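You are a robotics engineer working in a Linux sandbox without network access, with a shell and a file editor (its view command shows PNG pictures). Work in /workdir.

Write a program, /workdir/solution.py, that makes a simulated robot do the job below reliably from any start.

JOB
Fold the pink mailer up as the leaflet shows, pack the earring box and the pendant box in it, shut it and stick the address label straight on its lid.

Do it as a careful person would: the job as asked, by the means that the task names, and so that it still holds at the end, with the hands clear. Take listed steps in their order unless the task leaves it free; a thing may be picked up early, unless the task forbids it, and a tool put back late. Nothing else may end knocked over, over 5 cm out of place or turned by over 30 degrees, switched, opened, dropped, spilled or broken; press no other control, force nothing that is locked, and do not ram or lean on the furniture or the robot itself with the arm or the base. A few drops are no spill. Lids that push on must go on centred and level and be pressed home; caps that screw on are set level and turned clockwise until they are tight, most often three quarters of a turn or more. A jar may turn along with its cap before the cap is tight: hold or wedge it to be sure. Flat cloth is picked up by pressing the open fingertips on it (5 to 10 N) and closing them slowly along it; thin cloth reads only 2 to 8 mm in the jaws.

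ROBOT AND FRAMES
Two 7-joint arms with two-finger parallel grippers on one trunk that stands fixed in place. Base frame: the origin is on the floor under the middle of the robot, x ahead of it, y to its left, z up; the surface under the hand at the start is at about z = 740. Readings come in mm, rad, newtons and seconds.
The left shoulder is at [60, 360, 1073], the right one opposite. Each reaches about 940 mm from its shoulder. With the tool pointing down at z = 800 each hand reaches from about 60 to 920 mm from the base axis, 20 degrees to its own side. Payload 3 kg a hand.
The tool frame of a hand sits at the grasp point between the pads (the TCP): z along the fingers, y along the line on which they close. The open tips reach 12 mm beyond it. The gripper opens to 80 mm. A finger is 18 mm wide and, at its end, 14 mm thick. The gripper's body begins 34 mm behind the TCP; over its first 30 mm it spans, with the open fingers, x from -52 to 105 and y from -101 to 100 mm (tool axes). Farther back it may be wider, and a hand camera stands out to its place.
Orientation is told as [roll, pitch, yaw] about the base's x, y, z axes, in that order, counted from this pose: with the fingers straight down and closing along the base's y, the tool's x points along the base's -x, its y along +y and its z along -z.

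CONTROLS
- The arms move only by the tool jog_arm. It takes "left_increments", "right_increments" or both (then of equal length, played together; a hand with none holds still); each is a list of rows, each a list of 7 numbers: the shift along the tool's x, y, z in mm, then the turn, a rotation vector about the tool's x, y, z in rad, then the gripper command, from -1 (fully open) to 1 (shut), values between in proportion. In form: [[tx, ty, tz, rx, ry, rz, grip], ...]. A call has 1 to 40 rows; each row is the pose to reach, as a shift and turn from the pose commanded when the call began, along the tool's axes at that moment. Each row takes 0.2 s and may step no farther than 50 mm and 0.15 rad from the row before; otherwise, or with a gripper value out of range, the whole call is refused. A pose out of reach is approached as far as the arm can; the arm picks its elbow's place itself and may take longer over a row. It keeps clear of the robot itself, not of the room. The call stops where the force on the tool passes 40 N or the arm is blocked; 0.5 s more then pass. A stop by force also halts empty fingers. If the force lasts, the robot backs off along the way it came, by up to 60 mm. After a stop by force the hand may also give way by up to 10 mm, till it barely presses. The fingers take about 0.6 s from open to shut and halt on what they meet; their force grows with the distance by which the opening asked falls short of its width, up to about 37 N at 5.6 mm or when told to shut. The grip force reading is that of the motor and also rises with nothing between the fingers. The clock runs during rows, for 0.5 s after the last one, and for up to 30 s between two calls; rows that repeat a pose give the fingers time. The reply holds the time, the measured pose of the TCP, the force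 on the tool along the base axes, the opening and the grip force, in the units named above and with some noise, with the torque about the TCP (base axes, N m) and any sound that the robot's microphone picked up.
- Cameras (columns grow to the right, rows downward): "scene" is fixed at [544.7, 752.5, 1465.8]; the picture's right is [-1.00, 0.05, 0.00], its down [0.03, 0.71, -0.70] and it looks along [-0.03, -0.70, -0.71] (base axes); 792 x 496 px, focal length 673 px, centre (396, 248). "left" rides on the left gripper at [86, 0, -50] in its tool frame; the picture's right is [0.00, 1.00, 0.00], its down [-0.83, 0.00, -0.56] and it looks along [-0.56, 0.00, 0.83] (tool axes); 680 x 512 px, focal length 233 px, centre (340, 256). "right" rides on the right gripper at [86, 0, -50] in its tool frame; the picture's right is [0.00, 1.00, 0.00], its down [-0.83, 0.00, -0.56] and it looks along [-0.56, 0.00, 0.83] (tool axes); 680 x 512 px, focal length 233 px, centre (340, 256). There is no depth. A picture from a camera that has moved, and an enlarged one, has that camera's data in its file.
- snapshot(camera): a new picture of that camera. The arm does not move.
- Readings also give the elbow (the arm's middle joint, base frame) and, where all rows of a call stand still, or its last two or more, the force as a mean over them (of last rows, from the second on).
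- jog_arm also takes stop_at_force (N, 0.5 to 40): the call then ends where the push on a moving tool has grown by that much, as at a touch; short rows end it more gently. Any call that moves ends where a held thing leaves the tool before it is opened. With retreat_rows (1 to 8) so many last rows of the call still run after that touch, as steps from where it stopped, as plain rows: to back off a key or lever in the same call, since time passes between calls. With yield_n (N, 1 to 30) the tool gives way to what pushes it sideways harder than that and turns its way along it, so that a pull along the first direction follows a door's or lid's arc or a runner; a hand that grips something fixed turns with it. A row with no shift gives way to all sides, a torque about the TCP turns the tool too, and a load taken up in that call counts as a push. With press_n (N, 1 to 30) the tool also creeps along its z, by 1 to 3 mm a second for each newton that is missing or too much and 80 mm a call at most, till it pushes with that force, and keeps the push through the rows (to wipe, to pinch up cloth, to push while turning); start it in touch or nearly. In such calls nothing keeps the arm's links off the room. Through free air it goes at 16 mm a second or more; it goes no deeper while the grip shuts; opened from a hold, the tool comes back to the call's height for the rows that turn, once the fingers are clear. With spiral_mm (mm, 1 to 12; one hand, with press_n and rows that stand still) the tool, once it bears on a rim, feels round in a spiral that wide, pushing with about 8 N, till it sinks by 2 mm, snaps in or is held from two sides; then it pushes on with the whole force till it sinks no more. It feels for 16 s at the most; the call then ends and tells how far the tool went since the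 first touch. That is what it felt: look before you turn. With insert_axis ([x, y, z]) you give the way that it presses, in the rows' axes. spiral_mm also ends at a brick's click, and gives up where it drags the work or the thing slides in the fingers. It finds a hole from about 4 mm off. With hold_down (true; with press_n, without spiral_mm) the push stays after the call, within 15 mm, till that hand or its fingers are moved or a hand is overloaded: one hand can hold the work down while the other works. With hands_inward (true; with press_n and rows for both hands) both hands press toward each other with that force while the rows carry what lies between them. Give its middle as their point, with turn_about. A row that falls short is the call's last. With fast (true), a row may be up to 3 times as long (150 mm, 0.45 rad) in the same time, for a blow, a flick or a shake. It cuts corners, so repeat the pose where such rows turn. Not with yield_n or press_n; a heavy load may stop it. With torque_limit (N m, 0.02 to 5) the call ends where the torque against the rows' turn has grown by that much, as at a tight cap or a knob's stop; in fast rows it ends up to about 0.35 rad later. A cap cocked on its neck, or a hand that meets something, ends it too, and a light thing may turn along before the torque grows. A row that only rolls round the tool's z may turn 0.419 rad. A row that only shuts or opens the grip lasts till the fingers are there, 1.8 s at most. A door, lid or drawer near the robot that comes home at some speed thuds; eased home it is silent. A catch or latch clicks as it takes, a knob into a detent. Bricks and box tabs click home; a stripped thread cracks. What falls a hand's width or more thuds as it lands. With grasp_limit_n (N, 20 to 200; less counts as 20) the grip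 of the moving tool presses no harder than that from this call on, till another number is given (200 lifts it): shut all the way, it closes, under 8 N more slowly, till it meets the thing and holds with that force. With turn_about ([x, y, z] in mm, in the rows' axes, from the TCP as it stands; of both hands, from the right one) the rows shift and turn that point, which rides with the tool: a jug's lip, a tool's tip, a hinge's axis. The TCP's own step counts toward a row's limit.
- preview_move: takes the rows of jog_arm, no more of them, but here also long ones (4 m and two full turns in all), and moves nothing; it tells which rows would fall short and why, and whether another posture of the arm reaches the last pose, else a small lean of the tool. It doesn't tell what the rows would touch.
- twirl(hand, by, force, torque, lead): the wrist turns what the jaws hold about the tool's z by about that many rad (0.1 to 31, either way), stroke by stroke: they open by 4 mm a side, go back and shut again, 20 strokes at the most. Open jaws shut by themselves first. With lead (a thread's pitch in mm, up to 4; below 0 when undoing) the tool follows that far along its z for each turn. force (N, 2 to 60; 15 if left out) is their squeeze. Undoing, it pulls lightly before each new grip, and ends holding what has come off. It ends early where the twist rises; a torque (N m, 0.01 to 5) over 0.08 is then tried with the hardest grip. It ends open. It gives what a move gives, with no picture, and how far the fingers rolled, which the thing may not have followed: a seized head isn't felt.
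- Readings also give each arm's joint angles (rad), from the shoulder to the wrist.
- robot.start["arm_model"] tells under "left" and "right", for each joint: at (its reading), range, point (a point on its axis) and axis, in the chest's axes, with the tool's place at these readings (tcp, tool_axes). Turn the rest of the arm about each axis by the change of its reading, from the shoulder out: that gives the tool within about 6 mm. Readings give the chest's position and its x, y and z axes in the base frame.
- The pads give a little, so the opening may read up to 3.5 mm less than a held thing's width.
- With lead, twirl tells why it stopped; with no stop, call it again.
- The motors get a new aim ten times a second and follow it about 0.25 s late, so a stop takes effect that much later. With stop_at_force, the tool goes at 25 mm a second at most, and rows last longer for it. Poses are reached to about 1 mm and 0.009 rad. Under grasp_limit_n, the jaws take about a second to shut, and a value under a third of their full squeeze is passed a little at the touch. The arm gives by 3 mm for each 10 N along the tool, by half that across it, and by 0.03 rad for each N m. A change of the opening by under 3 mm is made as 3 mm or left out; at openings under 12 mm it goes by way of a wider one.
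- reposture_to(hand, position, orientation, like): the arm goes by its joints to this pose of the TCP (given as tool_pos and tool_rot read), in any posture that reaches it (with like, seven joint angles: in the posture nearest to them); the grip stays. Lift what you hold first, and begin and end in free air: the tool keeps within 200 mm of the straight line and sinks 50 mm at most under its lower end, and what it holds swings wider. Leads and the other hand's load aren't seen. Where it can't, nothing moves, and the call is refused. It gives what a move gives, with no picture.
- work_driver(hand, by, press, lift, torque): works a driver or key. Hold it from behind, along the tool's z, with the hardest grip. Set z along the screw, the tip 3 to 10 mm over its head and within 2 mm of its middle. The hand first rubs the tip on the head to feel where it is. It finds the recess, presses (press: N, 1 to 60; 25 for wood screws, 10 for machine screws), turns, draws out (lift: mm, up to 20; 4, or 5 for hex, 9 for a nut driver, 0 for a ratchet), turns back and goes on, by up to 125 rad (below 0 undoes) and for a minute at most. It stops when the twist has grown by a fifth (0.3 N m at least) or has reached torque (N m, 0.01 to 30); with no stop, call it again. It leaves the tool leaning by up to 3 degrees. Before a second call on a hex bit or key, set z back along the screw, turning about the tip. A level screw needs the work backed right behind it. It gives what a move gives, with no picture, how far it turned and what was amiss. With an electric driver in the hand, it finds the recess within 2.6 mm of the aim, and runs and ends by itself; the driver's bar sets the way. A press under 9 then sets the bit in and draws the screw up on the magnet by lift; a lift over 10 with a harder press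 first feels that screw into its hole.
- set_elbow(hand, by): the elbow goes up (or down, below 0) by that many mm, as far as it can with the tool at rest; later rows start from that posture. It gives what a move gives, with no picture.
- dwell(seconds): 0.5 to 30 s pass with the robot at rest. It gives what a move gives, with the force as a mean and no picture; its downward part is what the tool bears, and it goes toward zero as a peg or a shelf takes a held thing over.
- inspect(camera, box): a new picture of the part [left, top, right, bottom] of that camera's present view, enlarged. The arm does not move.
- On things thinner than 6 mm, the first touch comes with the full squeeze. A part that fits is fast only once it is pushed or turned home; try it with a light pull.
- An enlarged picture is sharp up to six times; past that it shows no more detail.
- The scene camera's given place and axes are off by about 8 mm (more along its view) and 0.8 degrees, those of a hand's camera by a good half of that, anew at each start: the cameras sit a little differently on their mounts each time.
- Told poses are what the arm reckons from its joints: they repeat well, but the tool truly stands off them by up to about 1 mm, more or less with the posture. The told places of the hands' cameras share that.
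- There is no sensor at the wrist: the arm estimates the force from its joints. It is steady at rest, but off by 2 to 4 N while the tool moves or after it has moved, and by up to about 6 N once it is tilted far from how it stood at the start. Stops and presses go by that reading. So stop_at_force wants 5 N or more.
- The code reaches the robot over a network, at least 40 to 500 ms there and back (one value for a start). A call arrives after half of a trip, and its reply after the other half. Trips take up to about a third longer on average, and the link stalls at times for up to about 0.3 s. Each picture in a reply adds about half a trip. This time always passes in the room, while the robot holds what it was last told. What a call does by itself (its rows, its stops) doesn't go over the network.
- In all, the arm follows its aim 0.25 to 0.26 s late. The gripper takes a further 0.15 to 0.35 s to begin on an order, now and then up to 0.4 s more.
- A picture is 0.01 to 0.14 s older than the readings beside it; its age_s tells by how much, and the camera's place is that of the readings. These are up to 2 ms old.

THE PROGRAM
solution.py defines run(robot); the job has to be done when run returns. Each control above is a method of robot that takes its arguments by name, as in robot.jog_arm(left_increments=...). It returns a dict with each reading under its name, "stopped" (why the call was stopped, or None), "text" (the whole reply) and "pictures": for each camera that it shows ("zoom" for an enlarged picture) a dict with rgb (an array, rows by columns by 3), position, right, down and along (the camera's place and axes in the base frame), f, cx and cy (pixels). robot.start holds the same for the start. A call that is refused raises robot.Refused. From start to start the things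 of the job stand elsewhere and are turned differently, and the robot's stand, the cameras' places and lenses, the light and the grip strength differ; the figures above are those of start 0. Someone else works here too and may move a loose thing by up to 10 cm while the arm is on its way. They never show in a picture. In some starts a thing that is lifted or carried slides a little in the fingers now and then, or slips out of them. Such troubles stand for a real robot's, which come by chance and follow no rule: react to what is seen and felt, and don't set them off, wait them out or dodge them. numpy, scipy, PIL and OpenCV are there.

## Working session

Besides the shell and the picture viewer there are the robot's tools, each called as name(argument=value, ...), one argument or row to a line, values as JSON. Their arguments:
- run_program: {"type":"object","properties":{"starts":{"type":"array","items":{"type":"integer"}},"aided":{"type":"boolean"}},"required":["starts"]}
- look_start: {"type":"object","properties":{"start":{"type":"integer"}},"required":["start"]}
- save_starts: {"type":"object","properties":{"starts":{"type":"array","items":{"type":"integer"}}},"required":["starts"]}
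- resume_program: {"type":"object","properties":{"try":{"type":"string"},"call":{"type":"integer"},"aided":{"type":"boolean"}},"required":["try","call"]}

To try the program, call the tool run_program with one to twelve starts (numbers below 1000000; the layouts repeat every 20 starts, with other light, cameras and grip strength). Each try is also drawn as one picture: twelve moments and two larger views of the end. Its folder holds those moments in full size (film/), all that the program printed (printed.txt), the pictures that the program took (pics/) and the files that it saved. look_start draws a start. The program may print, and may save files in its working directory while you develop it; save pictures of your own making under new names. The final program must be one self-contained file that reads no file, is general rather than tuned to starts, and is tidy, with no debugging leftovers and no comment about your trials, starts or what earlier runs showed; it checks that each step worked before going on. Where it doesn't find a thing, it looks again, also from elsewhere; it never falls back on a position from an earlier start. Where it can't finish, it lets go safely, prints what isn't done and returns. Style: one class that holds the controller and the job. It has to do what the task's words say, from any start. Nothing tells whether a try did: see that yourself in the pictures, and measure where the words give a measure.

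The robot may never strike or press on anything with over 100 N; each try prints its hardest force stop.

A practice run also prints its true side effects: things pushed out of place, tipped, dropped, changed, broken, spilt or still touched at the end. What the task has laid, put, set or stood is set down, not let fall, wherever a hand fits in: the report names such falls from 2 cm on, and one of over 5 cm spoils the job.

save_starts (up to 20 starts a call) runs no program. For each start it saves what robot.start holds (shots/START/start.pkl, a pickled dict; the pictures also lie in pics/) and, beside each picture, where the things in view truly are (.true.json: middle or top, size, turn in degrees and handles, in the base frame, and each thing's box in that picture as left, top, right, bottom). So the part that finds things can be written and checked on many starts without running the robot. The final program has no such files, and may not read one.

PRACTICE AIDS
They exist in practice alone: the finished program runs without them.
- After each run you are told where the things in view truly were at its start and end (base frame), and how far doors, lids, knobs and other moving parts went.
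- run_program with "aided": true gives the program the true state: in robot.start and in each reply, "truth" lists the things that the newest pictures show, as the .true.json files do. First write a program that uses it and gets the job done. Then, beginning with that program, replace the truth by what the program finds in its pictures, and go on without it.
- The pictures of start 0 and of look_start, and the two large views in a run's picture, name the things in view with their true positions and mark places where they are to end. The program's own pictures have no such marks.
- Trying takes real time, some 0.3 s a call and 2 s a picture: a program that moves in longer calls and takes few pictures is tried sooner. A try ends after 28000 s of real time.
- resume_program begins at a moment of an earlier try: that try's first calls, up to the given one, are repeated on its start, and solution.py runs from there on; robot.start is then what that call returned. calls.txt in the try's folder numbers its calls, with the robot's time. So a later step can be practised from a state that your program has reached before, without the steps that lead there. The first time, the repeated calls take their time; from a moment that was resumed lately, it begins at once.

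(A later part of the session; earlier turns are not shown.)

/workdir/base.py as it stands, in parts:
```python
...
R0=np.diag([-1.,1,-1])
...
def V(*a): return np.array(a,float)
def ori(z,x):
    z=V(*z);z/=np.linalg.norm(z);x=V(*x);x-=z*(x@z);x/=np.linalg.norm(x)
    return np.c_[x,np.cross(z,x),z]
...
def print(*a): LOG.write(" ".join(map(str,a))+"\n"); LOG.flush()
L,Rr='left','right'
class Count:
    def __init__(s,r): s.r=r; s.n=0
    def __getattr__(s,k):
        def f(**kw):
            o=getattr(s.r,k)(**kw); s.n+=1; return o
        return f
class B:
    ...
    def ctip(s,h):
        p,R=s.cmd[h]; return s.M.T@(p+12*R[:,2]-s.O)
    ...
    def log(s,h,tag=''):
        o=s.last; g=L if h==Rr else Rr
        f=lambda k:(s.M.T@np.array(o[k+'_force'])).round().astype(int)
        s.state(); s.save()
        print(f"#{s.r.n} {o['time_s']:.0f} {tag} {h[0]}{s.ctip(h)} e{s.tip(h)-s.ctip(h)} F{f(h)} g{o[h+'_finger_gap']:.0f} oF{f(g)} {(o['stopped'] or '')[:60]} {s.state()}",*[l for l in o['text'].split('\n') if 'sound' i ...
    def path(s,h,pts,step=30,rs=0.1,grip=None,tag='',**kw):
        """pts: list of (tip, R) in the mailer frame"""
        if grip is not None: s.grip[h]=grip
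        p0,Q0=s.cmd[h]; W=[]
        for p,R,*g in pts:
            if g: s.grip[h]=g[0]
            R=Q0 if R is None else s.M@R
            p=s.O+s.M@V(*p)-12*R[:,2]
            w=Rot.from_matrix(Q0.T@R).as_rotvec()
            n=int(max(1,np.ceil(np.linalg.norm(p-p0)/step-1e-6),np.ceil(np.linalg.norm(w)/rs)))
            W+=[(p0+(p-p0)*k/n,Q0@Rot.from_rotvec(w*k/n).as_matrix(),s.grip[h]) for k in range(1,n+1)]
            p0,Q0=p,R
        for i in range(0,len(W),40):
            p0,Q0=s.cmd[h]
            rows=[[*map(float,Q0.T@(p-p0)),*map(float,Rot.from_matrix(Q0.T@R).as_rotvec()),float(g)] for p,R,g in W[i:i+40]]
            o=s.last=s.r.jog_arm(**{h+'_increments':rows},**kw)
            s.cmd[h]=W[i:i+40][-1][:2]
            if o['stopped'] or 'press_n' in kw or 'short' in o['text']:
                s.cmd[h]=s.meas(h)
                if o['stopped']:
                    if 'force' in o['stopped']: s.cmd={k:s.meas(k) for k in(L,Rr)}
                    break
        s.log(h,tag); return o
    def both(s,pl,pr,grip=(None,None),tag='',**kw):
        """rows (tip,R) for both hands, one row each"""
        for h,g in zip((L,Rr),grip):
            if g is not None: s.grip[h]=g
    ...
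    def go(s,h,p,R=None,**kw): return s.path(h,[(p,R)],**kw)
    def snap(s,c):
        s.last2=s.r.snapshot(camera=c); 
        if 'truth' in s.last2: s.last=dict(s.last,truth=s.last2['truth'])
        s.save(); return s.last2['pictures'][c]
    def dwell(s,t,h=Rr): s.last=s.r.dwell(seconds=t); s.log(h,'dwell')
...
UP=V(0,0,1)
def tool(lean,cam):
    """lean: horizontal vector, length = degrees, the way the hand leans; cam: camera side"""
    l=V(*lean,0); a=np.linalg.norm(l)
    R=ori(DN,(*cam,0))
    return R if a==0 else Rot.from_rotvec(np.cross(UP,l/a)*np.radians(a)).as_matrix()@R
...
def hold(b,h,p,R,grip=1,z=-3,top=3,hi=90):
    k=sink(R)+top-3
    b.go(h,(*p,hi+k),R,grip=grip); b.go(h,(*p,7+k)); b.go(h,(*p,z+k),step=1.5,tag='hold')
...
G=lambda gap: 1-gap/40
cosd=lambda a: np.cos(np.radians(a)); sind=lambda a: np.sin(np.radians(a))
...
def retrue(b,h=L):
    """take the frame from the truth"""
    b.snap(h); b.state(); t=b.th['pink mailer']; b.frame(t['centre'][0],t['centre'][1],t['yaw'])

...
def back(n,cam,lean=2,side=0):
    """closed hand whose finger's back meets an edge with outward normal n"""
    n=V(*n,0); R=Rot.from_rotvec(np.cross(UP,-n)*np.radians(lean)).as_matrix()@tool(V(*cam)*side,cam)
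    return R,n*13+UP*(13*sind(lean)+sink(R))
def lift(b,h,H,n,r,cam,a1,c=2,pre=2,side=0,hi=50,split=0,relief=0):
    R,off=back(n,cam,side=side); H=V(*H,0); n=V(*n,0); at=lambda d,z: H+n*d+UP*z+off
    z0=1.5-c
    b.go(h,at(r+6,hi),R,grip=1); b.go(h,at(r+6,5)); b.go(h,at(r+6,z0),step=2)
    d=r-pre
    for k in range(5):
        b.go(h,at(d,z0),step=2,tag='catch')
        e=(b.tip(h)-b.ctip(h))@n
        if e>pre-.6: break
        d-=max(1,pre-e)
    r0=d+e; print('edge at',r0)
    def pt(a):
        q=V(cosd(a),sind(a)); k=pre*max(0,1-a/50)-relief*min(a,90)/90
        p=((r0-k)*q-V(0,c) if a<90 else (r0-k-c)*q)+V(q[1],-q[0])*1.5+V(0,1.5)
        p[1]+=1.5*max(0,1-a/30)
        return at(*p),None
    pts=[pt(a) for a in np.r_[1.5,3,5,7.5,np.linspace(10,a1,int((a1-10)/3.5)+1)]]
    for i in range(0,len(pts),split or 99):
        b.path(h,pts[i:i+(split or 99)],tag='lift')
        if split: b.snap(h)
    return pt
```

run_program(
  starts=[17],
  aided=true,
)

```text
start 17: the program ran to its end; ended at 74 s after 39 calls; force stops 1, the hardest at 45 N; side effects: order box is still touched; picture: runs/029_start17/film.png
truly, at the start (base frame, mm): pink mailer middle [478.0, -8.0, 741.0], turned -93.0 degrees; earring box middle [499.0, 317.0, 760.0], turned -87.0 degrees; pink mailer inside top [482.0, -8.0, 743.0], turned -93.0 degrees; pendant box middle [609.0, 323.0, 760.0], turned -87.0 degrees; address label middle [530.0, -325.0, 815.0], turned -87.0 degrees; order board middle [559.0, 320.0, 745.0], turned -87.0 degrees; label feeder middle [573.0, -323.0, 777.0], turned -87.0 degrees; pink mailer right lid wing middle [642.0, -110.0, 741.0], turned to 0.0 degrees (shut 90.0, open 0.0); pink mailer right back ear middle [557.0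, -115.0, 741.0], turned to 0.0 degrees (shut 90.0, open 0.0); pink mailer left inner wall middle [486.0, 173.0, 741.0], turned to 0.0 degrees (shut 90.0, open 0.0); pink mailer right inner wall middle [470.0, -189.0, 741.0], turned to 0.0 degrees (shut 90.0, open 0.0); pink mailer right wall top middle [472.0, -156.0, 741.0], turned to 0.0 degrees (shut 90.0, open 0.0); pink mailer right outer wall middle [473.0, -122.0, 741.0], turned to -0.0 degrees (shut 90.0, open 0.0); pink mailer lid middle [645.0, -15.0, 741.0], turned to -0.0 degrees (shut 90.0, open 0.0); pink mailer left wall top middle [485.0, 140.0, 741.0], turned to 0.0 degrees (shut 90.0, open 0.0); pink mailer back wall middle [563.0, -12.0, 741.0], turned to -0.0 degrees (shut 90.0, open 0.0)
truly, at the end (base frame, mm): pink mailer middle [483.0, -27.0, 741.0], turned -104.0 degrees; earring box middle [499.0, 317.0, 760.0], turned -87.0 degrees; pink mailer inside top [487.0, -28.0, 743.0], turned -104.0 degrees; pendant box middle [609.0, 323.0, 760.0], turned -87.0 degrees; address label middle [530.0, -325.0, 815.0], turned -87.0 degrees; pink mailer front wall middle [408.0, -8.0, 761.0], turned to 39.7 degrees (shut 90.0, open 0.0); pink mailer right outer wall middle [455.0, -138.0, 742.0], turned to 0.0 degrees (shut 90.0, open 0.0); pink mailer right front ear middle [384.0, -109.0, 760.0], turned to 0.0 degrees (shut 90.0, open 0.0); pink mailer back wall middle [565.0, -47.0, 742.0], turned to 0.0 degrees (shut 90.0, open 0.0); pink mailer right wall top middle [447.0, -171.0, 742.0], turned to -0.0 degrees (shut 90.0, open 0.0); pink mailer right back ear middle [538.0, -148.0, 742.0], turned to 0.1 degrees (shut 90.0, open 0.0); pink mailer left front ear middle [434.0, 92.0, 760.0],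 turned to 0.0 degrees (shut 90.0, open 0.0); pink mailer right inner wall middle [439.0, -203.0, 742.0], turned to -0.0 degrees (shut 90.0, open 0.0); pink mailer left outer wall middle [510.0, 84.0, 742.0], turned to 0.1 degrees (shut 90.0, open 0.0); pink mailer left back ear middle [588.0, 54.0, 742.0], turned to 0.2 degrees (shut 90.0, open 0.0); pink mailer lid middle [645.0, -67.0, 741.0], turned to -0.0 degrees (shut 90.0, open 0.0)
truly, parts that move: pink mailer right lid wing turns from 90 (shut) to 0 (open) degrees: 0 at the start, 0 to 0 on the way, 0 at the end; pink mailer right back ear turns from 90 (shut) to 0 (open) degrees: 0 at the start, 0 to 0.1 on the way, 0.1 at the end; pink mailer left inner wall turns from 90 (shut) to 0 (open) degrees: 0 at the start, 0 to 0 on the way, 0 at the end; pink mailer right inner wall turns from 90 (shut) to 0 (open) degrees: 0 at the start, 0 to 0 on the way, -0 at the end; pink mailer right wall top turns from 90 (shut) to 0 (open) degrees: 0 at the start, 0 to 0 on the way, -0 at the end; pink mailer right outer wall turns from 90 (shut) to 0 (open) degrees: -0 at the start, -0 to 0.2 on the way, 0 at the end; pink mailer lid turns from 90 (shut) to 0 (open) degrees: -0 at the start, -0 to -0 on the way, -0 at the end; pink mailer left wall top turns from 90 (shut) to 0 (open) degrees: 0 at the start, 0 to 0 on the way, 0 at the end
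```

```bash
cd /workdir; ./lg
```

```text
/workdir/runs/029_start17/
#1 2 l[-250. -60. 230.] e[-0.3 0.1 -0.3] F[-2 -2 2] g80 oF[ 0 -1 0] M=478,-8,741,-93,0
#2 5 r[ 0. 20. 90.] e[ 0.5 0.1 -0.2] F[0 0 0] g80 oF[ 0 -2 0] M=478,-8,741,-93,0
#3 6 r[-0. 20. 7.] e[-0.7 -0.2 0.2] F[2 0 1] g80 oF[-1 -3 2] M=478,-8,741,-93,0
#4 8 hold r[-0. 20. -1.5] e[-0.2 0.1 4.6] F[ 4 -2 10] g80 oF[-1 -2 2] M=478,-8,741,-93,0
#5 10 drag r[ 4.5 -57.9 -1.5] e[-0.2 2.2 4.6] F[2 3 8] g80 oF[ 0 -2 2] M=424,-8,741,-93,0
#6 11 r[ 0. 20. 12.] e[0.3 0.2 0.1] F[0 0 0] g80 oF[ 0 -2 2] M=424,-8,742,-93,0
#7 11 r[ 2.2 -3.9 12. ] e[0.3 0.2 0.1] F[1 0 0] g80 oF[ 0 -2 2] M=424,-8,742,-93,0
#8 12 r[ 0. 20. 12.] e[-0.3 -0.6 -0.2] F[ 0 0 -1] g80 oF[ 0 -1 1] M=424,-8,742,-93,0
#9 13 r[ 0. 20. 7.] e[-0.1 0. -0.2] F[0 0 1] g80 oF[ 0 -1 1] M=424,-8,742,-93,0
#10 15 hold r[ 0. 20. -1.5] e[-0.4 0.3 4.6] F[ 3 -4 11] g80 oF[ 0 -1 1] M=424,-8,741,-93,0
#11 18 drag r[ 2.2 -3.9 -1.5] e[-1. 2.5 4.8] F[-1 4 7] g80 oF[ 0 -1 1] M=405,-8,741,-91,0
#12 19 r[ 0. 20. 12.] e[0.4 0. 0.4] F[ 0 0 -2] g80 oF[ 0 -1 1] M=404,-8,742,-91,0
#13 19 r[ 1.7 16. 12. ] e[0.4 0. 0.4] F[ 0 0 -2] g80 oF[ 0 -1 1] M=404,-8,742,-91,0
#14 23 r[45. 56. 32.9] e[-0.2 0.2 0.8] F[ 1 0 -1] g50 oF[ 0 -2 0] M=404,-8,742,-91,0
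#15 24 r[45. 56. 9.9] e[ 0.6 -0.6 -0.2] F[1 1 1] g50 oF[1 0 1] M=404,-8,742,-91,0
#16 26 hold r[45. 56. -1.6] e[0.3 0. 7.4] F[ 3 -3 20] g50 oF[ 1 -1 1] M=404,-8,741,-91,0
#17 30 l[ -25. -135. 52.7] e[ 0.2 -0.5 -0. ] F[-1 0 0] g0 oF[ 3 -3 20] M=404,-8,741,-91,0
#18 31 l[ -25. -135. 7.7] e[ 0.4 -0.2 0.4] F[ 0 -2 1] g0 oF[ 3 -3 22] M=404,-8,741,-91,0
#19 33 l[ -25. -135. -5.8] e[ 0.8 -0.2 -0.2] F[ 1 -2 0] g0 oF[ 3 -3 20] M=404,-8,741,-91,0
#20 34 catch l[ -25. -127. -5.8] e[ 0.1 -1.1 -0.2] F[ 1 -5 2] g0 oF[ 3 -3 20] M=404,-8,742,-91,0
#21 35 catch l[ -25. -126. -5.8] e[-0.1 -1.8 -0.4] F[-1 -7 1] g0 oF[ 3 -2 20] M=404,-8,742,-91,0
edge at 60.353318414343754
#22 37 lift l[ -25. -123.3 14. ] e[-0.5 -1.6 -1.5] F[ 1 -4 -4] g0 oF[ 3 -1 20] M=405,-8,743,-92,1 bw=1 fw=14
#24 40 lift l[ -25. -108.4 38.4] e[-0.6 -0.9 -1.1] F[-3 -5 -2] g0 oF[ 3 0 19] M=405,-8,742,-92,0 fw=45
#26 42 lift l[-25. -82.7 52.6] e[-0.1 -0.4 0.7] F[-1 -5 5] g0 oF[ 2 0 19] M=405,-8,741,-92,0 fw=74
#28 44 lift l[-25. -55.9 53.2] e[ 0.5 -3.1 1.2] F[ -1 -11 7] g0 oF[ 2 1 19] M=405,-8,741,-92,0 fw=98
#30 46 lift l[-25.7 -49.3 53.3] e[0. 0. 0.] F[ 1 -3 -2] g6 oF[ 1 -1 3] stopped in row 7 (left hand): the force on the tool passed i M=451,-19,741,-100,0 fw=65
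#32 47 lift l[-25. -29.8 37.7] e[-0.8 -0.8 0.6] F[-2 -4 5] g0 oF[4 0 5] M=482,-27,741,-104,0 fw=37
#34 56 dwell l[-25. -29.8 37.7] e[-0.5 -0.3 0.6] F[-1 -4 4] g0 oF[2 1 2] M=483,-27,741,-104,0 fw=37
#35 59 l[-25. -89.5 50.4] e[ 0.4 0.2 -0.1] F[0 0 1] g0 oF[ 2 -1 2] M=483,-27,741,-104,0 fw=40
#37 63 dwell l[-25. -89.5 50.4] e[ 0.4 0.3 -0.1] F[1 0 1] g0 oF[ 2 -1 3] M=483,-27,741,-104,0 fw=40
#39 74 dwell l[-25. -89.5 50.4] e[ 0.4 0.3 -0.1] F[1 0 1] g0 oF[ 2 -1 3] M=483,-27,741,-104,0 fw=40
```

```bash
cd /workdir; sed -i 's/def lift(b,h,H,n,r,cam,a1,c=2,pre=2,side=0,hi=50,split=0,relief=0):/def lift(b,h,H,n,r,cam,a1,c=2,pre=2,side=0,hi=50,split=0,relief=0,lean=2):/; s/R,off=back(n,cam,side=side); H/R,off=back(n,cam,side=side,lean=lean); H/; s/return R,n\*13+UP\*(13\*sind(lean)+sink(R))/return R,n*13+UP*(13*sind(lean)+sink(R))/' base.py
python3 - <<'E'
s=open('/workdir/base.py').read()
s=s.replace("at=lambda d,z: H+n*d+UP*z+off\n    z0","at=lambda d,z: H+n*d+UP*z+off+n*c*sind(lean)*(lean<0)\n    z0")
open('/workdir/base.py','w').write(s)
E
cat > /tmp/x.py <<'E'
def run(robot):
    b=B(robot)
    hold(b,Rr,(85,26),tool((0,8),(0,-1)),grip=-1,z=-4.5,hi=30)
    pt=lift(b,L,(-45,-54.4),(0,-1),61,(-1,0),140,c=10,side=15,split=8,lean=-10,pre=1)
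    b.dwell(8,L); b.path(L,[pt(a) for a in range(135,69,-5)]); b.snap(L); b.dwell(3,L); b.snap('scene'); b.dwell(10,L)
E
./mk 29 13
```

```text
(no output)
```

resume_program(
  try="029_start17",
  call=13,
  aided=true,
)

```text
start 17: the program ran to its end; ended at 71 s after 26 calls; force stops 0; side effects: order box is still touched; order box right side is still touched; picture: runs/030_start17/film.png
truly, at the start (base frame, mm): pink mailer middle [478.0, -8.0, 741.0], turned -93.0 degrees; earring box middle [499.0, 317.0, 760.0], turned -87.0 degrees; pink mailer inside top [482.0, -8.0, 743.0], turned -93.0 degrees; pendant box middle [609.0, 323.0, 760.0], turned -87.0 degrees; address label middle [530.0, -325.0, 815.0], turned -87.0 degrees; order board middle [559.0, 320.0, 745.0], turned -87.0 degrees; label feeder middle [573.0, -323.0, 777.0], turned -87.0 degrees; pink mailer right lid wing middle [642.0, -110.0, 741.0], turned to 0.0 degrees (shut 90.0, open 0.0); pink mailer right back ear middle [557.0, -115.0, 741.0], turned to 0.0 degrees (shut 90.0, open 0.0); pink mailer left inner wall middle [486.0, 173.0, 741.0], turned to 0.0 degrees (shut 90.0, open 0.0); pink mailer right inner wall middle [470.0, -189.0, 741.0], turned to 0.0 degrees (shut 90.0, open 0.0); pink mailer right wall top middle [472.0, -156.0, 741.0], turned to 0.0 degrees (shut 90.0, open 0.0); pink mailer right outer wall middle [473.0, -122.0, 741.0], turned to -0.0 degrees (shut 90.0, open 0.0); pink mailer lid middle [645.0, -15.0, 741.0], turned to -0.0 degrees (shut 90.0, open 0.0); pink mailer left wall top middle [485.0, 140.0, 741.0], turned to 0.0 degrees (shut 90.0, open 0.0); pink mailer back wall middle [563.0, -12.0, 741.0], turned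 to -0.0 degrees (shut 90.0, open 0.0)
truly, at the end (base frame, mm): pink mailer middle [407.0, -8.0, 742.0], turned -92.0 degrees; earring box middle [499.0, 317.0, 760.0], turned -87.0 degrees; pink mailer inside top [411.0, -8.0, 743.0], turned -92.0 degrees; pendant box middle [609.0, 323.0, 760.0], turned -87.0 degrees; address label middle [530.0, -325.0, 815.0], turned -87.0 degrees; pink mailer right outer wall middle [404.0, -121.0, 741.0], turned to -0.0 degrees (shut 90.0, open 0.0); pink mailer right back ear middle [487.0, -114.0, 742.0], turned to 0.1 degrees (shut 90.0, open 0.0); pink mailer front wall middle [348.0, -6.0, 771.0], turned to 80.5 degrees (shut 90.0, open 0.0); pink mailer right wall top middle [403.0, -155.0, 741.0], turned to 0.2 degrees (shut 90.0, open 0.0); pink mailer left front ear middle [351.0, 98.0, 770.0], turned to -1.3 degrees (shut 90.0, open 0.0); pink mailer right front ear middle [345.0, -109.0, 770.0], turned to -1.3 degrees (shut 90.0, open 0.0); pink mailer right inner wall middle [402.0, -189.0, 742.0], turned to -0.0 degrees (shut 90.0, open 0.0); pink mailer back wall middle [492.0, -10.0, 741.0], turned to 0.0 degrees (shut 90.0, open 0.0); pink mailer left outer wall middle [410.0, 106.0, 742.0], turned to -0.0 degrees (shut 90.0, open 0.0); pink mailer right lid wing middle [572.0, -107.0, 742.0], turned to 0.0 degrees (shut 90.0, open 0.0); pink mailer left wall top middle [412.0, 140.0, 742.0], turned to 0.0 degrees (shut 90.0, open 0.0)
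truly, parts that move: pink mailer right lid wing turns from 90 (shut) to 0 (open) degrees: 0 at the start, 0 to 0 on the way, 0 at the end; pink mailer right back ear turns from 90 (shut) to 0 (open) degrees: 0 at the start, 0 to 0.1 on the way, 0.1 at the end; pink mailer left inner wall turns from 90 (shut) to 0 (open) degrees: 0 at the start, 0 to 0 on the way, 0 at the end; pink mailer right inner wall turns from 90 (shut) to 0 (open) degrees: 0 at the start, 0 to 0 on the way, -0 at the end; pink mailer right wall top turns from 90 (shut) to 0 (open) degrees: 0 at the start, 0 to 0.2 on the way, 0.2 at the end; pink mailer right outer wall turns from 90 (shut) to 0 (open) degrees: -0 at the start, -0 to -0 on the way, -0 at the end; pink mailer lid turns from 90 (shut) to 0 (open) degrees: -0 at the start, -0 to -0 on the way, -0 at the end; pink mailer left wall top turns from 90 (shut) to 0 (open) degrees: 0 at the start, 0 to 0 on the way, 0 at the end
```

```bash
cd /workdir; ./lg
```

```text
/workdir/runs/030_start17/
#14 20 r[85. 26. 31.2] e[-0. 0. -0.2] F[0 1 0] g80 oF[ 1 -2 -2] M=404,-8,742,-91,0
#15 21 r[85. 26. 8.2] e[ 0.2 -0.5 0.7] F[0 1 0] g80 oF[ 0 -2 -1] M=404,-8,742,-91,0
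#16 24 hold r[85. 26. -3.3] e[-0.4 -0. 7.5] F[ 5 -6 20] g80 oF[ 0 -2 -1] M=404,-8,742,-91,0
#17 27 l[ -45. -132.7 49.9] e[ 0.8 -0.8 -0.2] F[ 0 -3 -1] g0 oF[ 4 -6 20] M=404,-8,742,-91,0
#18 28 l[ -45. -132.7 4.9] e[ 0.4 0.2 -0.8] F[ 0 -2 2] g0 oF[ 4 -6 20] M=404,-8,742,-91,0
#19 30 l[ -45. -132.7 -8.6] e[ 0.7 0. -0.2] F[ 1 -1 0] g0 oF[ 4 -5 20] M=404,-8,742,-91,0
#20 32 catch l[ -45. -125.7 -8.6] e[-0.1 -0.4 -0. ] F[-1 -4 1] g0 oF[ 4 -5 19] M=404,-8,742,-91,0
#21 32 catch l[ -45. -124.7 -8.6] e[-0.2 -0.7 0.1] F[ 0 -4 1] g0 oF[ 4 -4 19] M=405,-8,742,-91,0
edge at 59.68151187943265
#22 35 lift l[ -45. -121.5 11.2] e[-0.8 -0.7 -1.5] F[-2 -6 -2] g0 oF[ 3 -3 20] M=406,-8,744,-92,2 bw=2 fw=11
#24 37 lift l[ -45. -106.2 35.2] e[-1.1 -0.9 -1.4] F[-4 -7 -1] g0 oF[ 3 0 18] M=407,-8,742,-92,0 fw=42
#26 39 lift l[-45. -80.8 49.2] e[-0.2 -0.6 0.2] F[ 0 -5 2] g0 oF[ 2 0 18] M=407,-8,742,-92,0 fw=72
#28 42 lift l[-45. -54.4 49.8] e[ 0.8 -0.3 0.9] F[ 4 -4 4] g0 oF[ 2 1 17] M=407,-8,741,-92,0 fw=101
#30 44 lift l[-45. -32.9 38.8] e[1. 0.3 1.8] F[ 2 -2 5] g0 oF[ 2 0 18] M=407,-8,741,-92,0 fw=130
#32 45 lift l[-45. -28.6 34.5] e[1. 0.3 1.9] F[ 0 -6 6] g0 oF[ 2 1 17] M=407,-8,741,-92,0 fw=136 lfe=-2 rfe=-2
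#34 54 dwell l[-45. -28.6 34.5] e[1. 0.6 1.6] F[ 0 -6 6] g0 oF[ 2 1 17] M=407,-8,741,-92,0 fw=136 lfe=-4 rfe=-4
#35 57 l[-45. -87.5 47. ] e[ 0. -0.3 0. ] F[ 0 -2 2] g0 oF[ 2 0 17] M=407,-8,742,-92,0 fw=80 lfe=-1 rfe=-1
#37 61 dwell l[-45. -87.5 47. ] e[ 0.1 -0.3 0. ] F[ 0 -1 2] g0 oF[ 2 1 17] M=407,-8,742,-92,0 fw=80 lfe=-1 rfe=-1
#39 71 dwell l[-45. -87.5 47. ] e[ 0.1 -0.3 0. ] F[ 0 -1 2] g0 oF[ 2 1 17] M=407,-8,742,-92,0 fw=80 lfe=-1 rfe=-1
```

```bash
cd /workdir
cat >> base.py <<'E'
def up(b,h,z=130):
    t=b.ctip(h); b.path(h,[((t[0],t[1],t[2]+8),None)],step=4); b.go(h,(t[0],t[1],max(z,t[2]+20)))
def earf(sg,fb,a,e):
    """hinge foot, up the hinge, along the ear; fb=-1 front, +1 back"""
    w=V(0,fb*cosd(a),sind(a)); n=V(0,-fb*sind(a),cosd(a))
    return V(sg*80,fb*54.4,1.5),w,V(sg,0,0)*cosd(e)+n*sind(e)
def airear(b,h,sg,a,e1,e0=0):
    def pose(e,w0=33,a=a):
        H,w,r=earf(sg,-1,a,e); return H+w*w0+r*30,ori(-w,-r)
    b.path(h,[pose(e0,95)],grip=G(30)); b.path(h,[pose(e0)],step=12); b.path(h,[pose(e0)]*2,grip=1,tag='pinch')
    b.path(h,[pose(e,a=87) for e in np.linspace(e0,e1,int((e1-e0)/5)+1)],tag='turn'); b.snap(h); b.dwell(6,h)
    b.path(h,[pose(e,a=87) for e in np.linspace(e1,90,8)]); b.path(h,[pose(90,a=87)]*2,grip=G(30)); b.path(h,[pose(90,95,a=87)]); b.snap(h); b.log(h,'free')
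E
cat > /tmp/x.py <<'E'
def run(robot):
    b=B(robot); retrue(b,L)
    R,off=back((0,-1),(-1,0),side=15,lean=-10); H=V(-45,-54.4,1.5)
    pt=lambda a:(H+V(0,-cosd(a),sind(a))*51+V(0,-sind(a),-cosd(a))*1.5+off+V(0,1.7,0),R)
    b.path(L,[pt(a) for a in range(72,148,4)]); b.snap(L); b.dwell(8,L); b.path(L,[pt(a) for a in range(140,69,-5)]); b.snap(L); b.log(L)
    up(b,L); up(b,Rr,30); retrue(b,Rr)
    hold(b,Rr,(115,26),tool((0,4),(0,-1)),grip=-1,z=-4.5,hi=30)
    airear(b,L,-1,b.ang['fw'],125)
    up(b,Rr); b.go(Rr,(150,-54,130)); b.snap('scene'); retrue(b,Rr)
    hold(b,L,(-115,26),tool((0,4),(0,-1)),grip=-1,z=-4.5,hi=100)
    airear(b,Rr,1,b.ang['fw'],125); b.snap('scene')
E
./mk 30 39
```

```text
(no output)
```

resume_program(
  try="030_start17",
  call=39,
  aided=true,
)

```text
start 17: the program crashed; ended at 128 s after 33 calls; force stops 0; side effects: none; picture: runs/031_start17/film.png
truly, at the start (base frame, mm): pink mailer middle [478.0, -8.0, 741.0], turned -93.0 degrees; earring box middle [499.0, 317.0, 760.0], turned -87.0 degrees; pink mailer inside top [482.0, -8.0, 743.0], turned -93.0 degrees; pendant box middle [609.0, 323.0, 760.0], turned -87.0 degrees; address label middle [530.0, -325.0, 815.0], turned -87.0 degrees; order board middle [559.0, 320.0, 745.0], turned -87.0 degrees; label feeder middle [573.0, -323.0, 777.0], turned -87.0 degrees; pink mailer right lid wing middle [642.0, -110.0, 741.0], turned to 0.0 degrees (shut 90.0, open 0.0); pink mailer right back ear middle [557.0, -115.0, 741.0], turned to 0.0 degrees (shut 90.0, open 0.0); pink mailer left inner wall middle [486.0, 173.0, 741.0], turned to 0.0 degrees (shut 90.0, open 0.0); pink mailer right inner wall middle [470.0, -189.0, 741.0], turned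 to 0.0 degrees (shut 90.0, open 0.0); pink mailer right wall top middle [472.0, -156.0, 741.0], turned to 0.0 degrees (shut 90.0, open 0.0); pink mailer right outer wall middle [473.0, -122.0, 741.0], turned to -0.0 degrees (shut 90.0, open 0.0); pink mailer lid middle [645.0, -15.0, 741.0], turned to -0.0 degrees (shut 90.0, open 0.0); pink mailer left wall top middle [485.0, 140.0, 741.0], turned to 0.0 degrees (shut 90.0, open 0.0); pink mailer back wall middle [563.0, -12.0, 741.0], turned to -0.0 degrees (shut 90.0, open 0.0)
truly, at the end (base frame, mm): pink mailer middle [407.0, -7.0, 742.0], turned -92.0 degrees; earring box middle [499.0, 317.0, 760.0], turned -87.0 degrees; pink mailer inside top [411.0, -7.0, 743.0], turned -92.0 degrees; pendant box middle [609.0, 323.0, 760.0], turned -87.0 degrees; address label middle [530.0, -325.0, 815.0], turned -87.0 degrees; pink mailer left front ear middle [361.0, 97.0, 771.0], turned to 17.6 degrees (shut 90.0, open 0.0); pink mailer left outer wall middle [411.0, 107.0, 742.0], turned to 0.0 degrees (shut 90.0, open 0.0); pink mailer left wall top middle [412.0, 141.0, 742.0], turned to 0.0 degrees (shut 90.0, open 0.0); pink mailer left inner wall middle [413.0, 174.0, 742.0], turned to 0.0 degrees (shut 90.0, open 0.0); pink mailer front wall middle [350.0, -5.0, 772.0], turned to 84.5 degrees (shut 90.0, open 0.0); pink mailer left back ear middle [494.0, 93.0, 742.0], turned to 0.1 degrees (shut 90.0, open 0.0); pink mailer right front ear middle [346.0, -109.0, 770.0], turned to -1.0 degrees (shut 90.0, open 0.0); pink mailer right wall top middle [402.0, -155.0, 742.0], turned to -0.1 degrees (shut 90.0, open 0.0); pink mailer right inner wall middle [400.0, -188.0, 742.0], turned to 0.1 degrees (shut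 90.0, open 0.0); pink mailer right outer wall middle [403.0, -121.0, 742.0], turned to 0.0 degrees (shut 90.0, open 0.0); pink mailer back wall middle [492.0, -10.0, 742.0], turned to -0.0 degrees (shut 90.0, open 0.0)
truly, parts that move: pink mailer right lid wing turns from 90 (shut) to 0 (open) degrees: 0 at the start, 0 to 0 on the way, 0 at the end; pink mailer right back ear turns from 90 (shut) to 0 (open) degrees: 0 at the start, 0 to 0.1 on the way, 0.1 at the end; pink mailer left inner wall turns from 90 (shut) to 0 (open) degrees: 0 at the start, 0 to 0 on the way, 0 at the end; pink mailer right inner wall turns from 90 (shut) to 0 (open) degrees: 0 at the start, 0 to 0.1 on the way, 0.1 at the end; pink mailer right wall top turns from 90 (shut) to 0 (open) degrees: 0 at the start, -0.1 to 0.2 on the way, -0.1 at the end; pink mailer right outer wall turns from 90 (shut) to 0 (open) degrees: -0 at the start, -0 to -0 on the way, 0 at the end; pink mailer lid turns from 90 (shut) to 0 (open) degrees: -0 at the start, -0 to -0 on the way, 0 at the end; pink mailer left wall top turns from 90 (shut) to 0 (open) degrees: 0 at the start, 0 to 0 on the way, 0 at the end
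Traceback (most recent call last):
  File "solution.py", line 210, in run
    hold(b,L,(-115,26),tool((0,4),(0,-1)),grip=-1,z=-4.5,hi=100)
    ~~~~^^^^^^^^^^^^^^^^^^^^^^^^^^^^^^^^^^^^^^^^^^^^^^^^^^^^^^^^
  File "solution.py", line 123, in hold
    b.go(h,(*p,hi+k),R,grip=grip); b.go(h,(*p,7+k)); b.go(h,(*p,z+k),step=1.5,tag='hold')
                                                     ~~~~^^^^^^^^^^^^^^^^^^^^^^^^^^^^^^^^
  File "solution.py", line 98, in go
    def go(s,h,p,R=None,**kw): return s.path(h,[(p,R)],**kw)
                                      ~~~~~~^^^^^^^^^^^^^^^^
  File "solution.py", line 73, in path
    o=s.last=s.r.jog_arm(**{h+'_increments':rows},**kw)
             ~~~~~~~~~~~^^^^^^^^^^^^^^^^^^^^^^^^^^^^^^^
  File "solution.py", line 22, in f
    o=getattr(s.r,k)(**kw); s.n+=1; return o
Refused: row 1 steps farther than a row can; nothing moved
```

```bash
cd /workdir; ./lg
```

```text
/workdir/runs/031_start17/
#41 76 l[-45. -25.3 32.6] e[ 0.1 -1.4 2.1] F[-1 -8 6] g0 oF[ 2 1 17] M=408,-7,741,-92,0 fw=141 lfe=-12 rfe=-12
#43 84 dwell l[-45. -25.3 32.6] e[ 0.3 -0.7 1.6] F[-1 -7 5] g0 oF[ 2 1 17] M=408,-7,741,-92,0 fw=142 lfe=-14 rfe=-14
#44 88 l[-45. -84.6 48.8] e[-0.2 0.2 -0.5] F[ 2 -2 0] g0 oF[ 2 1 17] M=408,-7,742,-92,0 fw=84 lfe=-1 rfe=-1
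#45 88 l[-45. -84.6 48.8] e[-0.2 0.2 -0.5] F[ 2 -2 0] g0 oF[ 2 1 17] M=408,-7,742,-92,0 fw=84 lfe=-1 rfe=-1
#46 89 l[-45. -84.6 56.8] e[ 0.4 0.4 -0.3] F[-1 -2 -2] g0 oF[ 2 1 18] M=408,-7,742,-92,0 fw=84 lfe=-1 rfe=-1
#47 91 l[-45. -84.6 130. ] e[ 0.2 -0.5 -0.2] F[ 0 0 -1] g0 oF[ 2 2 16] M=408,-7,742,-92,0 fw=84 lfe=-1 rfe=-1
#48 92 r[84.6 24.5 4.7] e[ 0.2 0.4 -0.1] F[-1 1 2] g80 oF[ 0 0 -1] M=406,-8,742,-92,0 fw=84 lfe=-1 rfe=-1
#49 93 r[84.6 24.5 30. ] e[0.6 0.1 0.6] F[ 0 0 -1] g80 oF[ 2 -1 1] M=406,-8,742,-92,0 fw=84 lfe=-1 rfe=-1
#51 94 r[115. 26. 30.6] e[ 0.4 -0.2 0.4] F[0 0 0] g80 oF[ 2 -2 1] M=406,-8,742,-92,0 fw=84 lfe=-1 rfe=-1
#52 95 r[115. 26. 7.6] e[-0.2 0.4 0.5] F[0 0 0] g80 oF[ 0 -1 1] M=406,-8,742,-92,0 fw=84 lfe=-1 rfe=-1
#53 97 hold r[115. 26. -3.9] e[0. 0.5 7.2] F[ 5 -5 18] g80 oF[ 1 -1 2] M=406,-8,742,-92,0 fw=84 lfe=-1 rfe=-1
#54 104 l[-110. -63.7 96. ] e[ 0.3 -0.2 0. ] F[1 0 0] g30 oF[ 4 -5 19] M=406,-8,742,-92,0 fw=84 lfe=-1 rfe=-1
#55 106 l[-110. -57.6 34.3] e[0.9 0.3 0.1] F[ 0 -1 1] g30 oF[ 4 -5 18] M=406,-8,742,-92,0 fw=84 lfe=-1 rfe=-1
#56 107 pinch l[-110. -57.6 34.3] e[0.9 0.1 0.4] F[0 0 1] g3 oF[ 4 -4 18] M=406,-8,742,-92,0 fw=84 rfe=-1
#57 110 turn l[-105.3 -39.6 36.3] e[0. 0. 0.] F[-2 -3 3] g3 oF[ 2 -1 16] M=406,-6,742,-92,0 fw=88 lfe=34 rfe=-1 left hand out of reach, approached as far as the arm can: row 9 (row 9: joint 7 at its end (1 is at the shou
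#59 116 dwell l[-105.3 -39.6 36.3] e[-0. 0.1 0. ] F[-2 -3 3] g3 oF[ 2 -1 16] M=406,-7,742,-92,0 fw=88 lfe=34 rfe=-1
#60 117 l[-105.3 -39.5 36.2] e[0. 0. 0.] F[-2 -3 4] g3 oF[ 2 -1 16] M=406,-7,742,-92,0 fw=88 lfe=34 rfe=-1 left hand out of reach, approached as far as the arm can: row 1 (row 1: joint 7 at its end (1 is at the shoulder)
#61 118 l[-103.9 -39.2 35.3] e[0. 0. 0.] F[-1 -2 0] g30 oF[ 1 -1 16] M=406,-7,742,-92,0 fw=86 lfe=17 rfe=-1 left hand out of reach, approached as far as the arm can: row 1 (row 1: joint 7 at its end (1 is at the shoulder
#62 119 l[-104. -39.2 35.4] e[0. 0. 0.] F[-1 -2 0] g30 oF[ 1 -1 16] M=406,-7,742,-92,0 fw=86 lfe=17 rfe=-1 left hand out of reach, approached as far as the arm can: row 1 (row 1: joint 7 at its end (1 is at the shoulder)
#63 119 free l[-104. -39.2 35.4] e[0. 0. 0.] F[-1 -2 0] g30 oF[ 1 -1 16] M=406,-7,742,-92,0 fw=86 lfe=17 rfe=-1 left hand out of reach, approached as far as the arm can: row 1 (row 1: joint 7 at its end (1 is at the shou
#64 120 r[115. 26. 4.1] e[0.6 0.1 0.5] F[ 0 1 -2] g80 oF[-2 -2 0] M=406,-7,742,-92,0 fw=86 lfe=18 rfe=-1
#65 122 r[115. 26. 130.] e[0.4 0.4 0.6] F[ 0 1 -1] g80 oF[-1 -2 0] M=407,-7,742,-92,0 fw=85 lfe=18 rfe=-1
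#66 123 r[150. -54. 130.] e[0.7 0. 0.4] F[-1 1 -1] g80 oF[ 1 -1 3] M=407,-7,742,-92,0 fw=84 lfe=18 rfe=-1
#69 124 l[-103. -39.8 35.2] e[0. 0. 0.] F[1 0 2] g80 oF[-1 0 -1] M=407,-7,742,-92,0 fw=84 lfe=18 rfe=-1 left hand out of reach, approached as far as the arm can: row 1 (row 1: joint 7 at its end (1 is at the shoulder); s
#70 125 l[-103.3 -38.2 35.3] e[0. 0. 0.] F[ 0 -1 -1] g80 oF[ 0 0 -1] M=407,-7,742,-92,0 fw=84 lfe=18 rfe=-1 left hand out of reach, approached as far as the arm can: row 1 (row 1: joint 7 at its end (1 is at the shoulder
```

```bash
cd /workdir; python3 - <<'E'
s=open('base.py').read()
s=s.replace("""class Count:""","""def split(h,R):
    c=np.cross((0,0,-1),R[:,2]); n=np.linalg.norm(c); w=c/n*np.arctan2(n,-R[2,2]) if n>1e-9 else c
    T=Rot.from_rotvec(-w).as_matrix()@R@R0; y=np.arctan2(T[1,0],T[0,0]); lo=np.radians(-262 if h==L else -88)
    return np.r_[w,(y-lo)%(2*np.pi)+lo]
def join(q): return Rot.from_rotvec(q[:3]).as_matrix()@Rot.from_rotvec((0,0,q[3])).as_matrix()@R0
class Abort(Exception): pass
class Count:""")
s=s.replace("""            w=Rot.from_matrix(Q0.T@R).as_rotvec()
            n=int(max(1,np.ceil(np.linalg.norm(p-p0)/step-1e-6),np.ceil(np.linalg.norm(w)/rs)))
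            W+=[(p0+(p-p0)*k/n,Q0@Rot.from_rotvec(w*k/n).as_matrix(),s.grip[h]) for k in range(1,n+1)]""","""            q0=split(h,Q0); w=split(h,R)-q0
            n=int(max(1,np.ceil(np.linalg.norm(p-p0)/step-1e-6),np.ceil(np.linalg.norm(w)/rs)))
            W+=[(p0+(p-p0)*k/n,join(q0+w*k/n),s.grip[h]) for k in range(1,n+1)]""")
s=s.replace("""        s.log(h,tag); return o
    def both""","""        s.log(h,tag)
        if (o['stopped'] and 'stop_at_force' not in kw) or 'out of reach' in o['text']: print(o['text'][:600]); s.snap(L); s.snap(Rr); s.snap('scene'); raise Abort
        return o
    def both""")
s=s.replace("return H+w*w0+r*30,ori(-w,-r)","return H+w*w0+r*30,ori(-w,r)")
open('base.py','w').write(s)
s=open('mk').read()
s=s.replace("open('/tmp/x.py').read())","open('/tmp/x.py').read().replace('def run(','def run0(')+'\\ndef run(robot):\\n    try: run0(robot)\\n    except Abort: pass\\n')")
open('mk','w').write(s)
E
cat > /tmp/x.py <<'E'
def run(robot):
    b=B(robot)
    airear(b,L,-1,b.ang['fw'],125)
    up(b,Rr); b.go(Rr,(150,-54,130)); b.snap('scene'); retrue(b,Rr)
    hold(b,L,(-115,26),tool((0,4),(0,-1)),grip=-1,z=-4.5,hi=100)
    airear(b,Rr,1,b.ang['fw'],125); b.snap('scene')
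E
./mk 31 53
```

```text
(no output)
```

resume_program(
  try="031_start17",
  call=53,
  aided=true,
)

```text
start 17: the program ran to its end; ended at 158 s after 29 calls; force stops 0; side effects: order box is still touched; order box left inner is still touched; picture: runs/032_start17/film.png
truly, at the start (base frame, mm): pink mailer middle [478.0, -8.0, 741.0], turned -93.0 degrees; earring box middle [499.0, 317.0, 760.0], turned -87.0 degrees; pink mailer inside top [482.0, -8.0, 743.0], turned -93.0 degrees; pendant box middle [609.0, 323.0, 760.0], turned -87.0 degrees; address label middle [530.0, -325.0, 815.0], turned -87.0 degrees; order board middle [559.0, 320.0, 745.0], turned -87.0 degrees; label feeder middle [573.0, -323.0, 777.0], turned -87.0 degrees; pink mailer right lid wing middle [642.0, -110.0, 741.0], turned to 0.0 degrees (shut 90.0, open 0.0); pink mailer right back ear middle [557.0, -115.0, 741.0], turned to 0.0 degrees (shut 90.0, open 0.0); pink mailer left inner wall middle [486.0, 173.0, 741.0], turned to 0.0 degrees (shut 90.0, open 0.0); pink mailer right inner wall middle [470.0, -189.0, 741.0], turned to 0.0 degrees (shut 90.0, open 0.0); pink mailer right wall top middle [472.0, -156.0, 741.0], turned to 0.0 degrees (shut 90.0, open 0.0); pink mailer right outer wall middle [473.0, -122.0, 741.0], turned to -0.0 degrees (shut 90.0, open 0.0); pink mailer lid middle [645.0, -15.0, 741.0], turned to -0.0 degrees (shut 90.0, open 0.0); pink mailer left wall top middle [485.0, 140.0, 741.0], turned to 0.0 degrees (shut 90.0, open 0.0); pink mailer back wall middle [563.0, -12.0, 741.0], turned to -0.0 degrees (shut 90.0, open 0.0)
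truly, at the end (base frame, mm): pink mailer middle [406.0, -8.0, 742.0], turned -92.0 degrees; pink mailer inside top [410.0, -8.0, 743.0], turned -92.0 degrees; pendant box middle [609.0, 323.0, 760.0], turned -87.0 degrees; address label middle [530.0, -325.0, 815.0], turned -87.0 degrees; pink mailer left outer wall middle [410.0, 106.0, 742.0], turned to -0.0 degrees (shut 90.0, open 0.0); pink mailer left wall top middle [411.0, 140.0, 741.0], turned to -0.2 degrees (shut 90.0, open 0.0); pink mailer left back ear middle [493.0, 93.0, 742.0], turned to 0.2 degrees (shut 90.0, open 0.0); pink mailer left front ear middle [375.0, 80.0, 773.0], turned to 73.3 degrees (shut 90.0, open 0.0); pink mailer left inner wall middle [413.0, 173.0, 741.0], turned to 0.2 degrees (shut 90.0, open 0.0); pink mailer right front ear middle [369.0, -93.0, 773.0], turned to 73.1 degrees (shut 90.0, open 0.0); pink mailer front wall middle [349.0, -6.0, 772.0], turned to 84.6 degrees (shut 90.0, open 0.0); pink mailer right outer wall middle [402.0, -121.0, 742.0], turned to 0.0 degrees (shut 90.0, open 0.0); pink mailer back wall middle [491.0, -11.0, 741.0], turned to 0.0 degrees (shut 90.0, open 0.0); pink mailer right wall top middle [401.0, -155.0, 742.0], turned to -0.2 degrees (shut 90.0, open 0.0); pink mailer left lid wing middle [577.0, 81.0, 742.0], turned to 0.2 degrees (shut 90.0, open 0.0); pink mailer right inner wall middle [400.0, -189.0, 742.0], turned to 0.2 degrees (shut 90.0, open 0.0)
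truly, parts that move: pink mailer right lid wing turns from 90 (shut) to 0 (open) degrees: 0 at the start, 0 to 0.1 on the way, 0.1 at the end; pink mailer right back ear turns from 90 (shut) to 0 (open) degrees: 0 at the start, 0 to 0.2 on the way, 0.2 at the end; pink mailer left inner wall turns from 90 (shut) to 0 (open) degrees: 0 at the start, 0 to 0.2 on the way, 0.2 at the end; pink mailer right inner wall turns from 90 (shut) to 0 (open) degrees: 0 at the start, 0 to 0.2 on the way, 0.2 at the end; pink mailer right wall top turns from 90 (shut) to 0 (open) degrees: 0 at the start, -0.2 to 0.2 on the way, -0.2 at the end; pink mailer right outer wall turns from 90 (shut) to 0 (open) degrees: -0 at the start, -0 to 0.1 on the way, 0 at the end; pink mailer lid turns from 90 (shut) to 0 (open) degrees: -0 at the start, -0 to -0 on the way, 0 at the end; pink mailer left wall top turns from 90 (shut) to 0 (open) degrees: 0 at the start, -0.2 to 0 on the way, -0.2 at the end
```

```bash
cd /workdir; ./lg
```

```text
/workdir/runs/032_start17/
#54 98 l[-110. -63.7 96. ] e[ 0.2 -0. -0.2] F[ 1 -1 1] g30 oF[ 5 -5 19] M=406,-8,742,-92,0 fw=84 lfe=-1 rfe=-1
#55 100 l[-110. -57.6 34.3] e[ 0.5 -0.1 -0.1] F[ 0 -2 0] g30 oF[ 5 -6 20] M=406,-8,742,-92,0 fw=84 lfe=-1 rfe=-1
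#56 101 pinch l[-110. -57.6 34.3] e[ 0.2 -0. -0.1] F[1 0 0] g3 oF[ 5 -5 19] M=406,-8,742,-92,0 fw=84 rfe=-1
#57 107 turn l[-62.8 -31.6 35.7] e[-0.5 0.1 -0. ] F[-2 -2 0] g3 oF[ 5 -4 18] M=406,-7,742,-92,0 fw=87 lfe=126 rfe=-1
#59 114 dwell l[-62.8 -31.6 35.7] e[-0.3 0.2 0.1] F[-3 -2 1] g3 oF[ 4 -3 18] M=406,-7,742,-92,0 fw=87 lfe=126 rfe=-1
#60 116 l[-80. -26.2 36. ] e[-0.2 -0.1 -0. ] F[-3 -2 0] g3 oF[ 4 -3 18] M=406,-8,742,-92,0 fw=87 lfe=90 rfe=-1
#61 118 l[-80. -26.2 36. ] e[-0.2 -0.4 0.2] F[ 0 -2 0] g30 oF[ 4 -3 18] M=406,-8,742,-92,0 fw=85 lfe=73 rfe=-1
#62 119 l[-80. -29.4 97.9] e[ 0.4 -0. -0.1] F[ 0 -2 -1] g30 oF[ 5 -1 16] M=406,-8,742,-92,0 fw=85 lfe=73 rfe=-1
#63 119 free l[-80. -29.4 97.9] e[ 0.4 -0. -0.1] F[ 0 -2 -1] g30 oF[ 5 -1 16] M=406,-8,742,-92,0 fw=85 lfe=73 rfe=-1
#64 120 r[115. 26. 4.1] e[ 0.2 -0.3 0.4] F[ 0 0 -1] g80 oF[ 0 -2 -1] M=406,-7,742,-92,0 fw=85 lfe=73 rfe=-1
#65 121 r[115. 26. 130.] e[0.5 0.3 0.6] F[0 0 0] g80 oF[ 1 -3 -1] M=406,-7,742,-92,0 fw=85 lfe=73 rfe=-1
#66 123 r[150. -54. 130.] e[ 0.4 -0.1 0.4] F[ 0 1 -1] g80 oF[ 0 -1 1] M=406,-7,742,-92,0 fw=85 lfe=73 rfe=-1
#69 130 l[-115. 26. 100.6] e[-0.2 0.1 0. ] F[ 1 -1 1] g80 oF[0 0 0] M=406,-7,742,-92,0 fw=85 lfe=73 rfe=-1
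#70 131 l[-115. 26. 7.6] e[ 0.2 0.2 -0.4] F[ 2 -2 1] g80 oF[0 0 0] M=406,-7,742,-92,0 fw=85 lfe=73 rfe=-1
#71 133 hold l[-115. 26. -3.9] e[0.2 0.5 7.2] F[-4 -8 23] g80 oF[0 0 0] M=406,-7,742,-92,0 fw=85 lfe=73 rfe=-1
#72 137 r[110. -63.3 96.1] e[ 0.3 -0.2 0.7] F[1 1 1] g30 oF[-4 -8 25] M=406,-8,742,-92,0 fw=85 lfe=73 rfe=-1
#73 139 r[110. -57.5 34.4] e[ 0. -0.2 -0. ] F[0 0 2] g30 oF[-4 -8 26] M=406,-8,742,-92,0 fw=85 lfe=73 rfe=-1
#74 140 pinch r[110. -57.5 34.4] e[-0.1 0. 0.4] F[0 2 1] g3 oF[-4 -8 25] M=406,-8,742,-92,0 fw=84 lfe=73
#75 146 turn r[ 62.8 -31.6 35.7] e[ 0.6 -0.3 0.5] F[3 0 0] g3 oF[-5 -7 26] M=406,-7,742,-92,0 fw=87 lfe=73 rfe=125
#77 153 dwell r[ 62.8 -31.6 35.7] e[ 0.7 -0.3 0.5] F[3 0 0] g3 oF[-4 -6 24] M=406,-8,742,-92,0 fw=87 lfe=73 rfe=125
#78 155 r[ 80. -26.2 36. ] e[ 0.3 -0.6 0.6] F[3 0 1] g3 oF[-4 -6 25] M=406,-7,742,-92,0 fw=87 lfe=73 rfe=90
#79 156 r[ 80. -26.2 36. ] e[-0.4 -0.2 0.6] F[0 0 1] g30 oF[-4 -6 25] M=406,-8,742,-92,0 fw=85 lfe=73 rfe=73
#80 158 r[ 80. -29.4 97.9] e[ 0.4 -0.3 0.3] F[-1 0 -1] g30 oF[-4 -6 24] M=406,-8,742,-92,0 fw=85 lfe=73 rfe=73
#81 158 free r[ 80. -29.4 97.9] e[ 0.4 -0.3 0.3] F[-1 0 -1] g30 oF[-4 -6 24] M=406,-8,742,-92,0 fw=85 lfe=73 rfe=73
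```

```bash
cd /workdir
cat > /tmp/x.py <<'E'
def run(robot):
    b=B(robot); retrue(b,Rr)
    b.go(Rr,(150,85,100))
    pt=lift(b,Rr,(80,83),(1,0),51,(0,-1),130,split=15,hi=70,relief=1); b.dwell(6,Rr)
    b.path(Rr,[pt(a) for a in range(125,64,-6)]); up(b,Rr); b.snap(Rr); up(b,L); b.go(L,(-150,60,130)); retrue(b,Rr)
    hold(b,Rr,(115,26),tool((0,4),(0,-1)),grip=-1,z=-4.5,hi=100)
    pt=lift(b,L,(-80,83),(-1,0),51,(0,-1),145,split=15,hi=70,relief=1); b.dwell(6,L)
    b.path(L,[pt(a) for a in range(140,69,-6)]); up(b,L,90); b.snap(L)
    pt=lift(b,L,(-147.3,0),(-1,0),63,(0,-1),66,hi=70,relief=3,split=7); b.dwell(5,L)
    b.go(L,b.ctip(L)+V(-45,0,10),step=8); up(b,L,100); b.snap(L); b.log(L); b.snap('scene')
E
./mk 32 81
```

```text
(no output)
```

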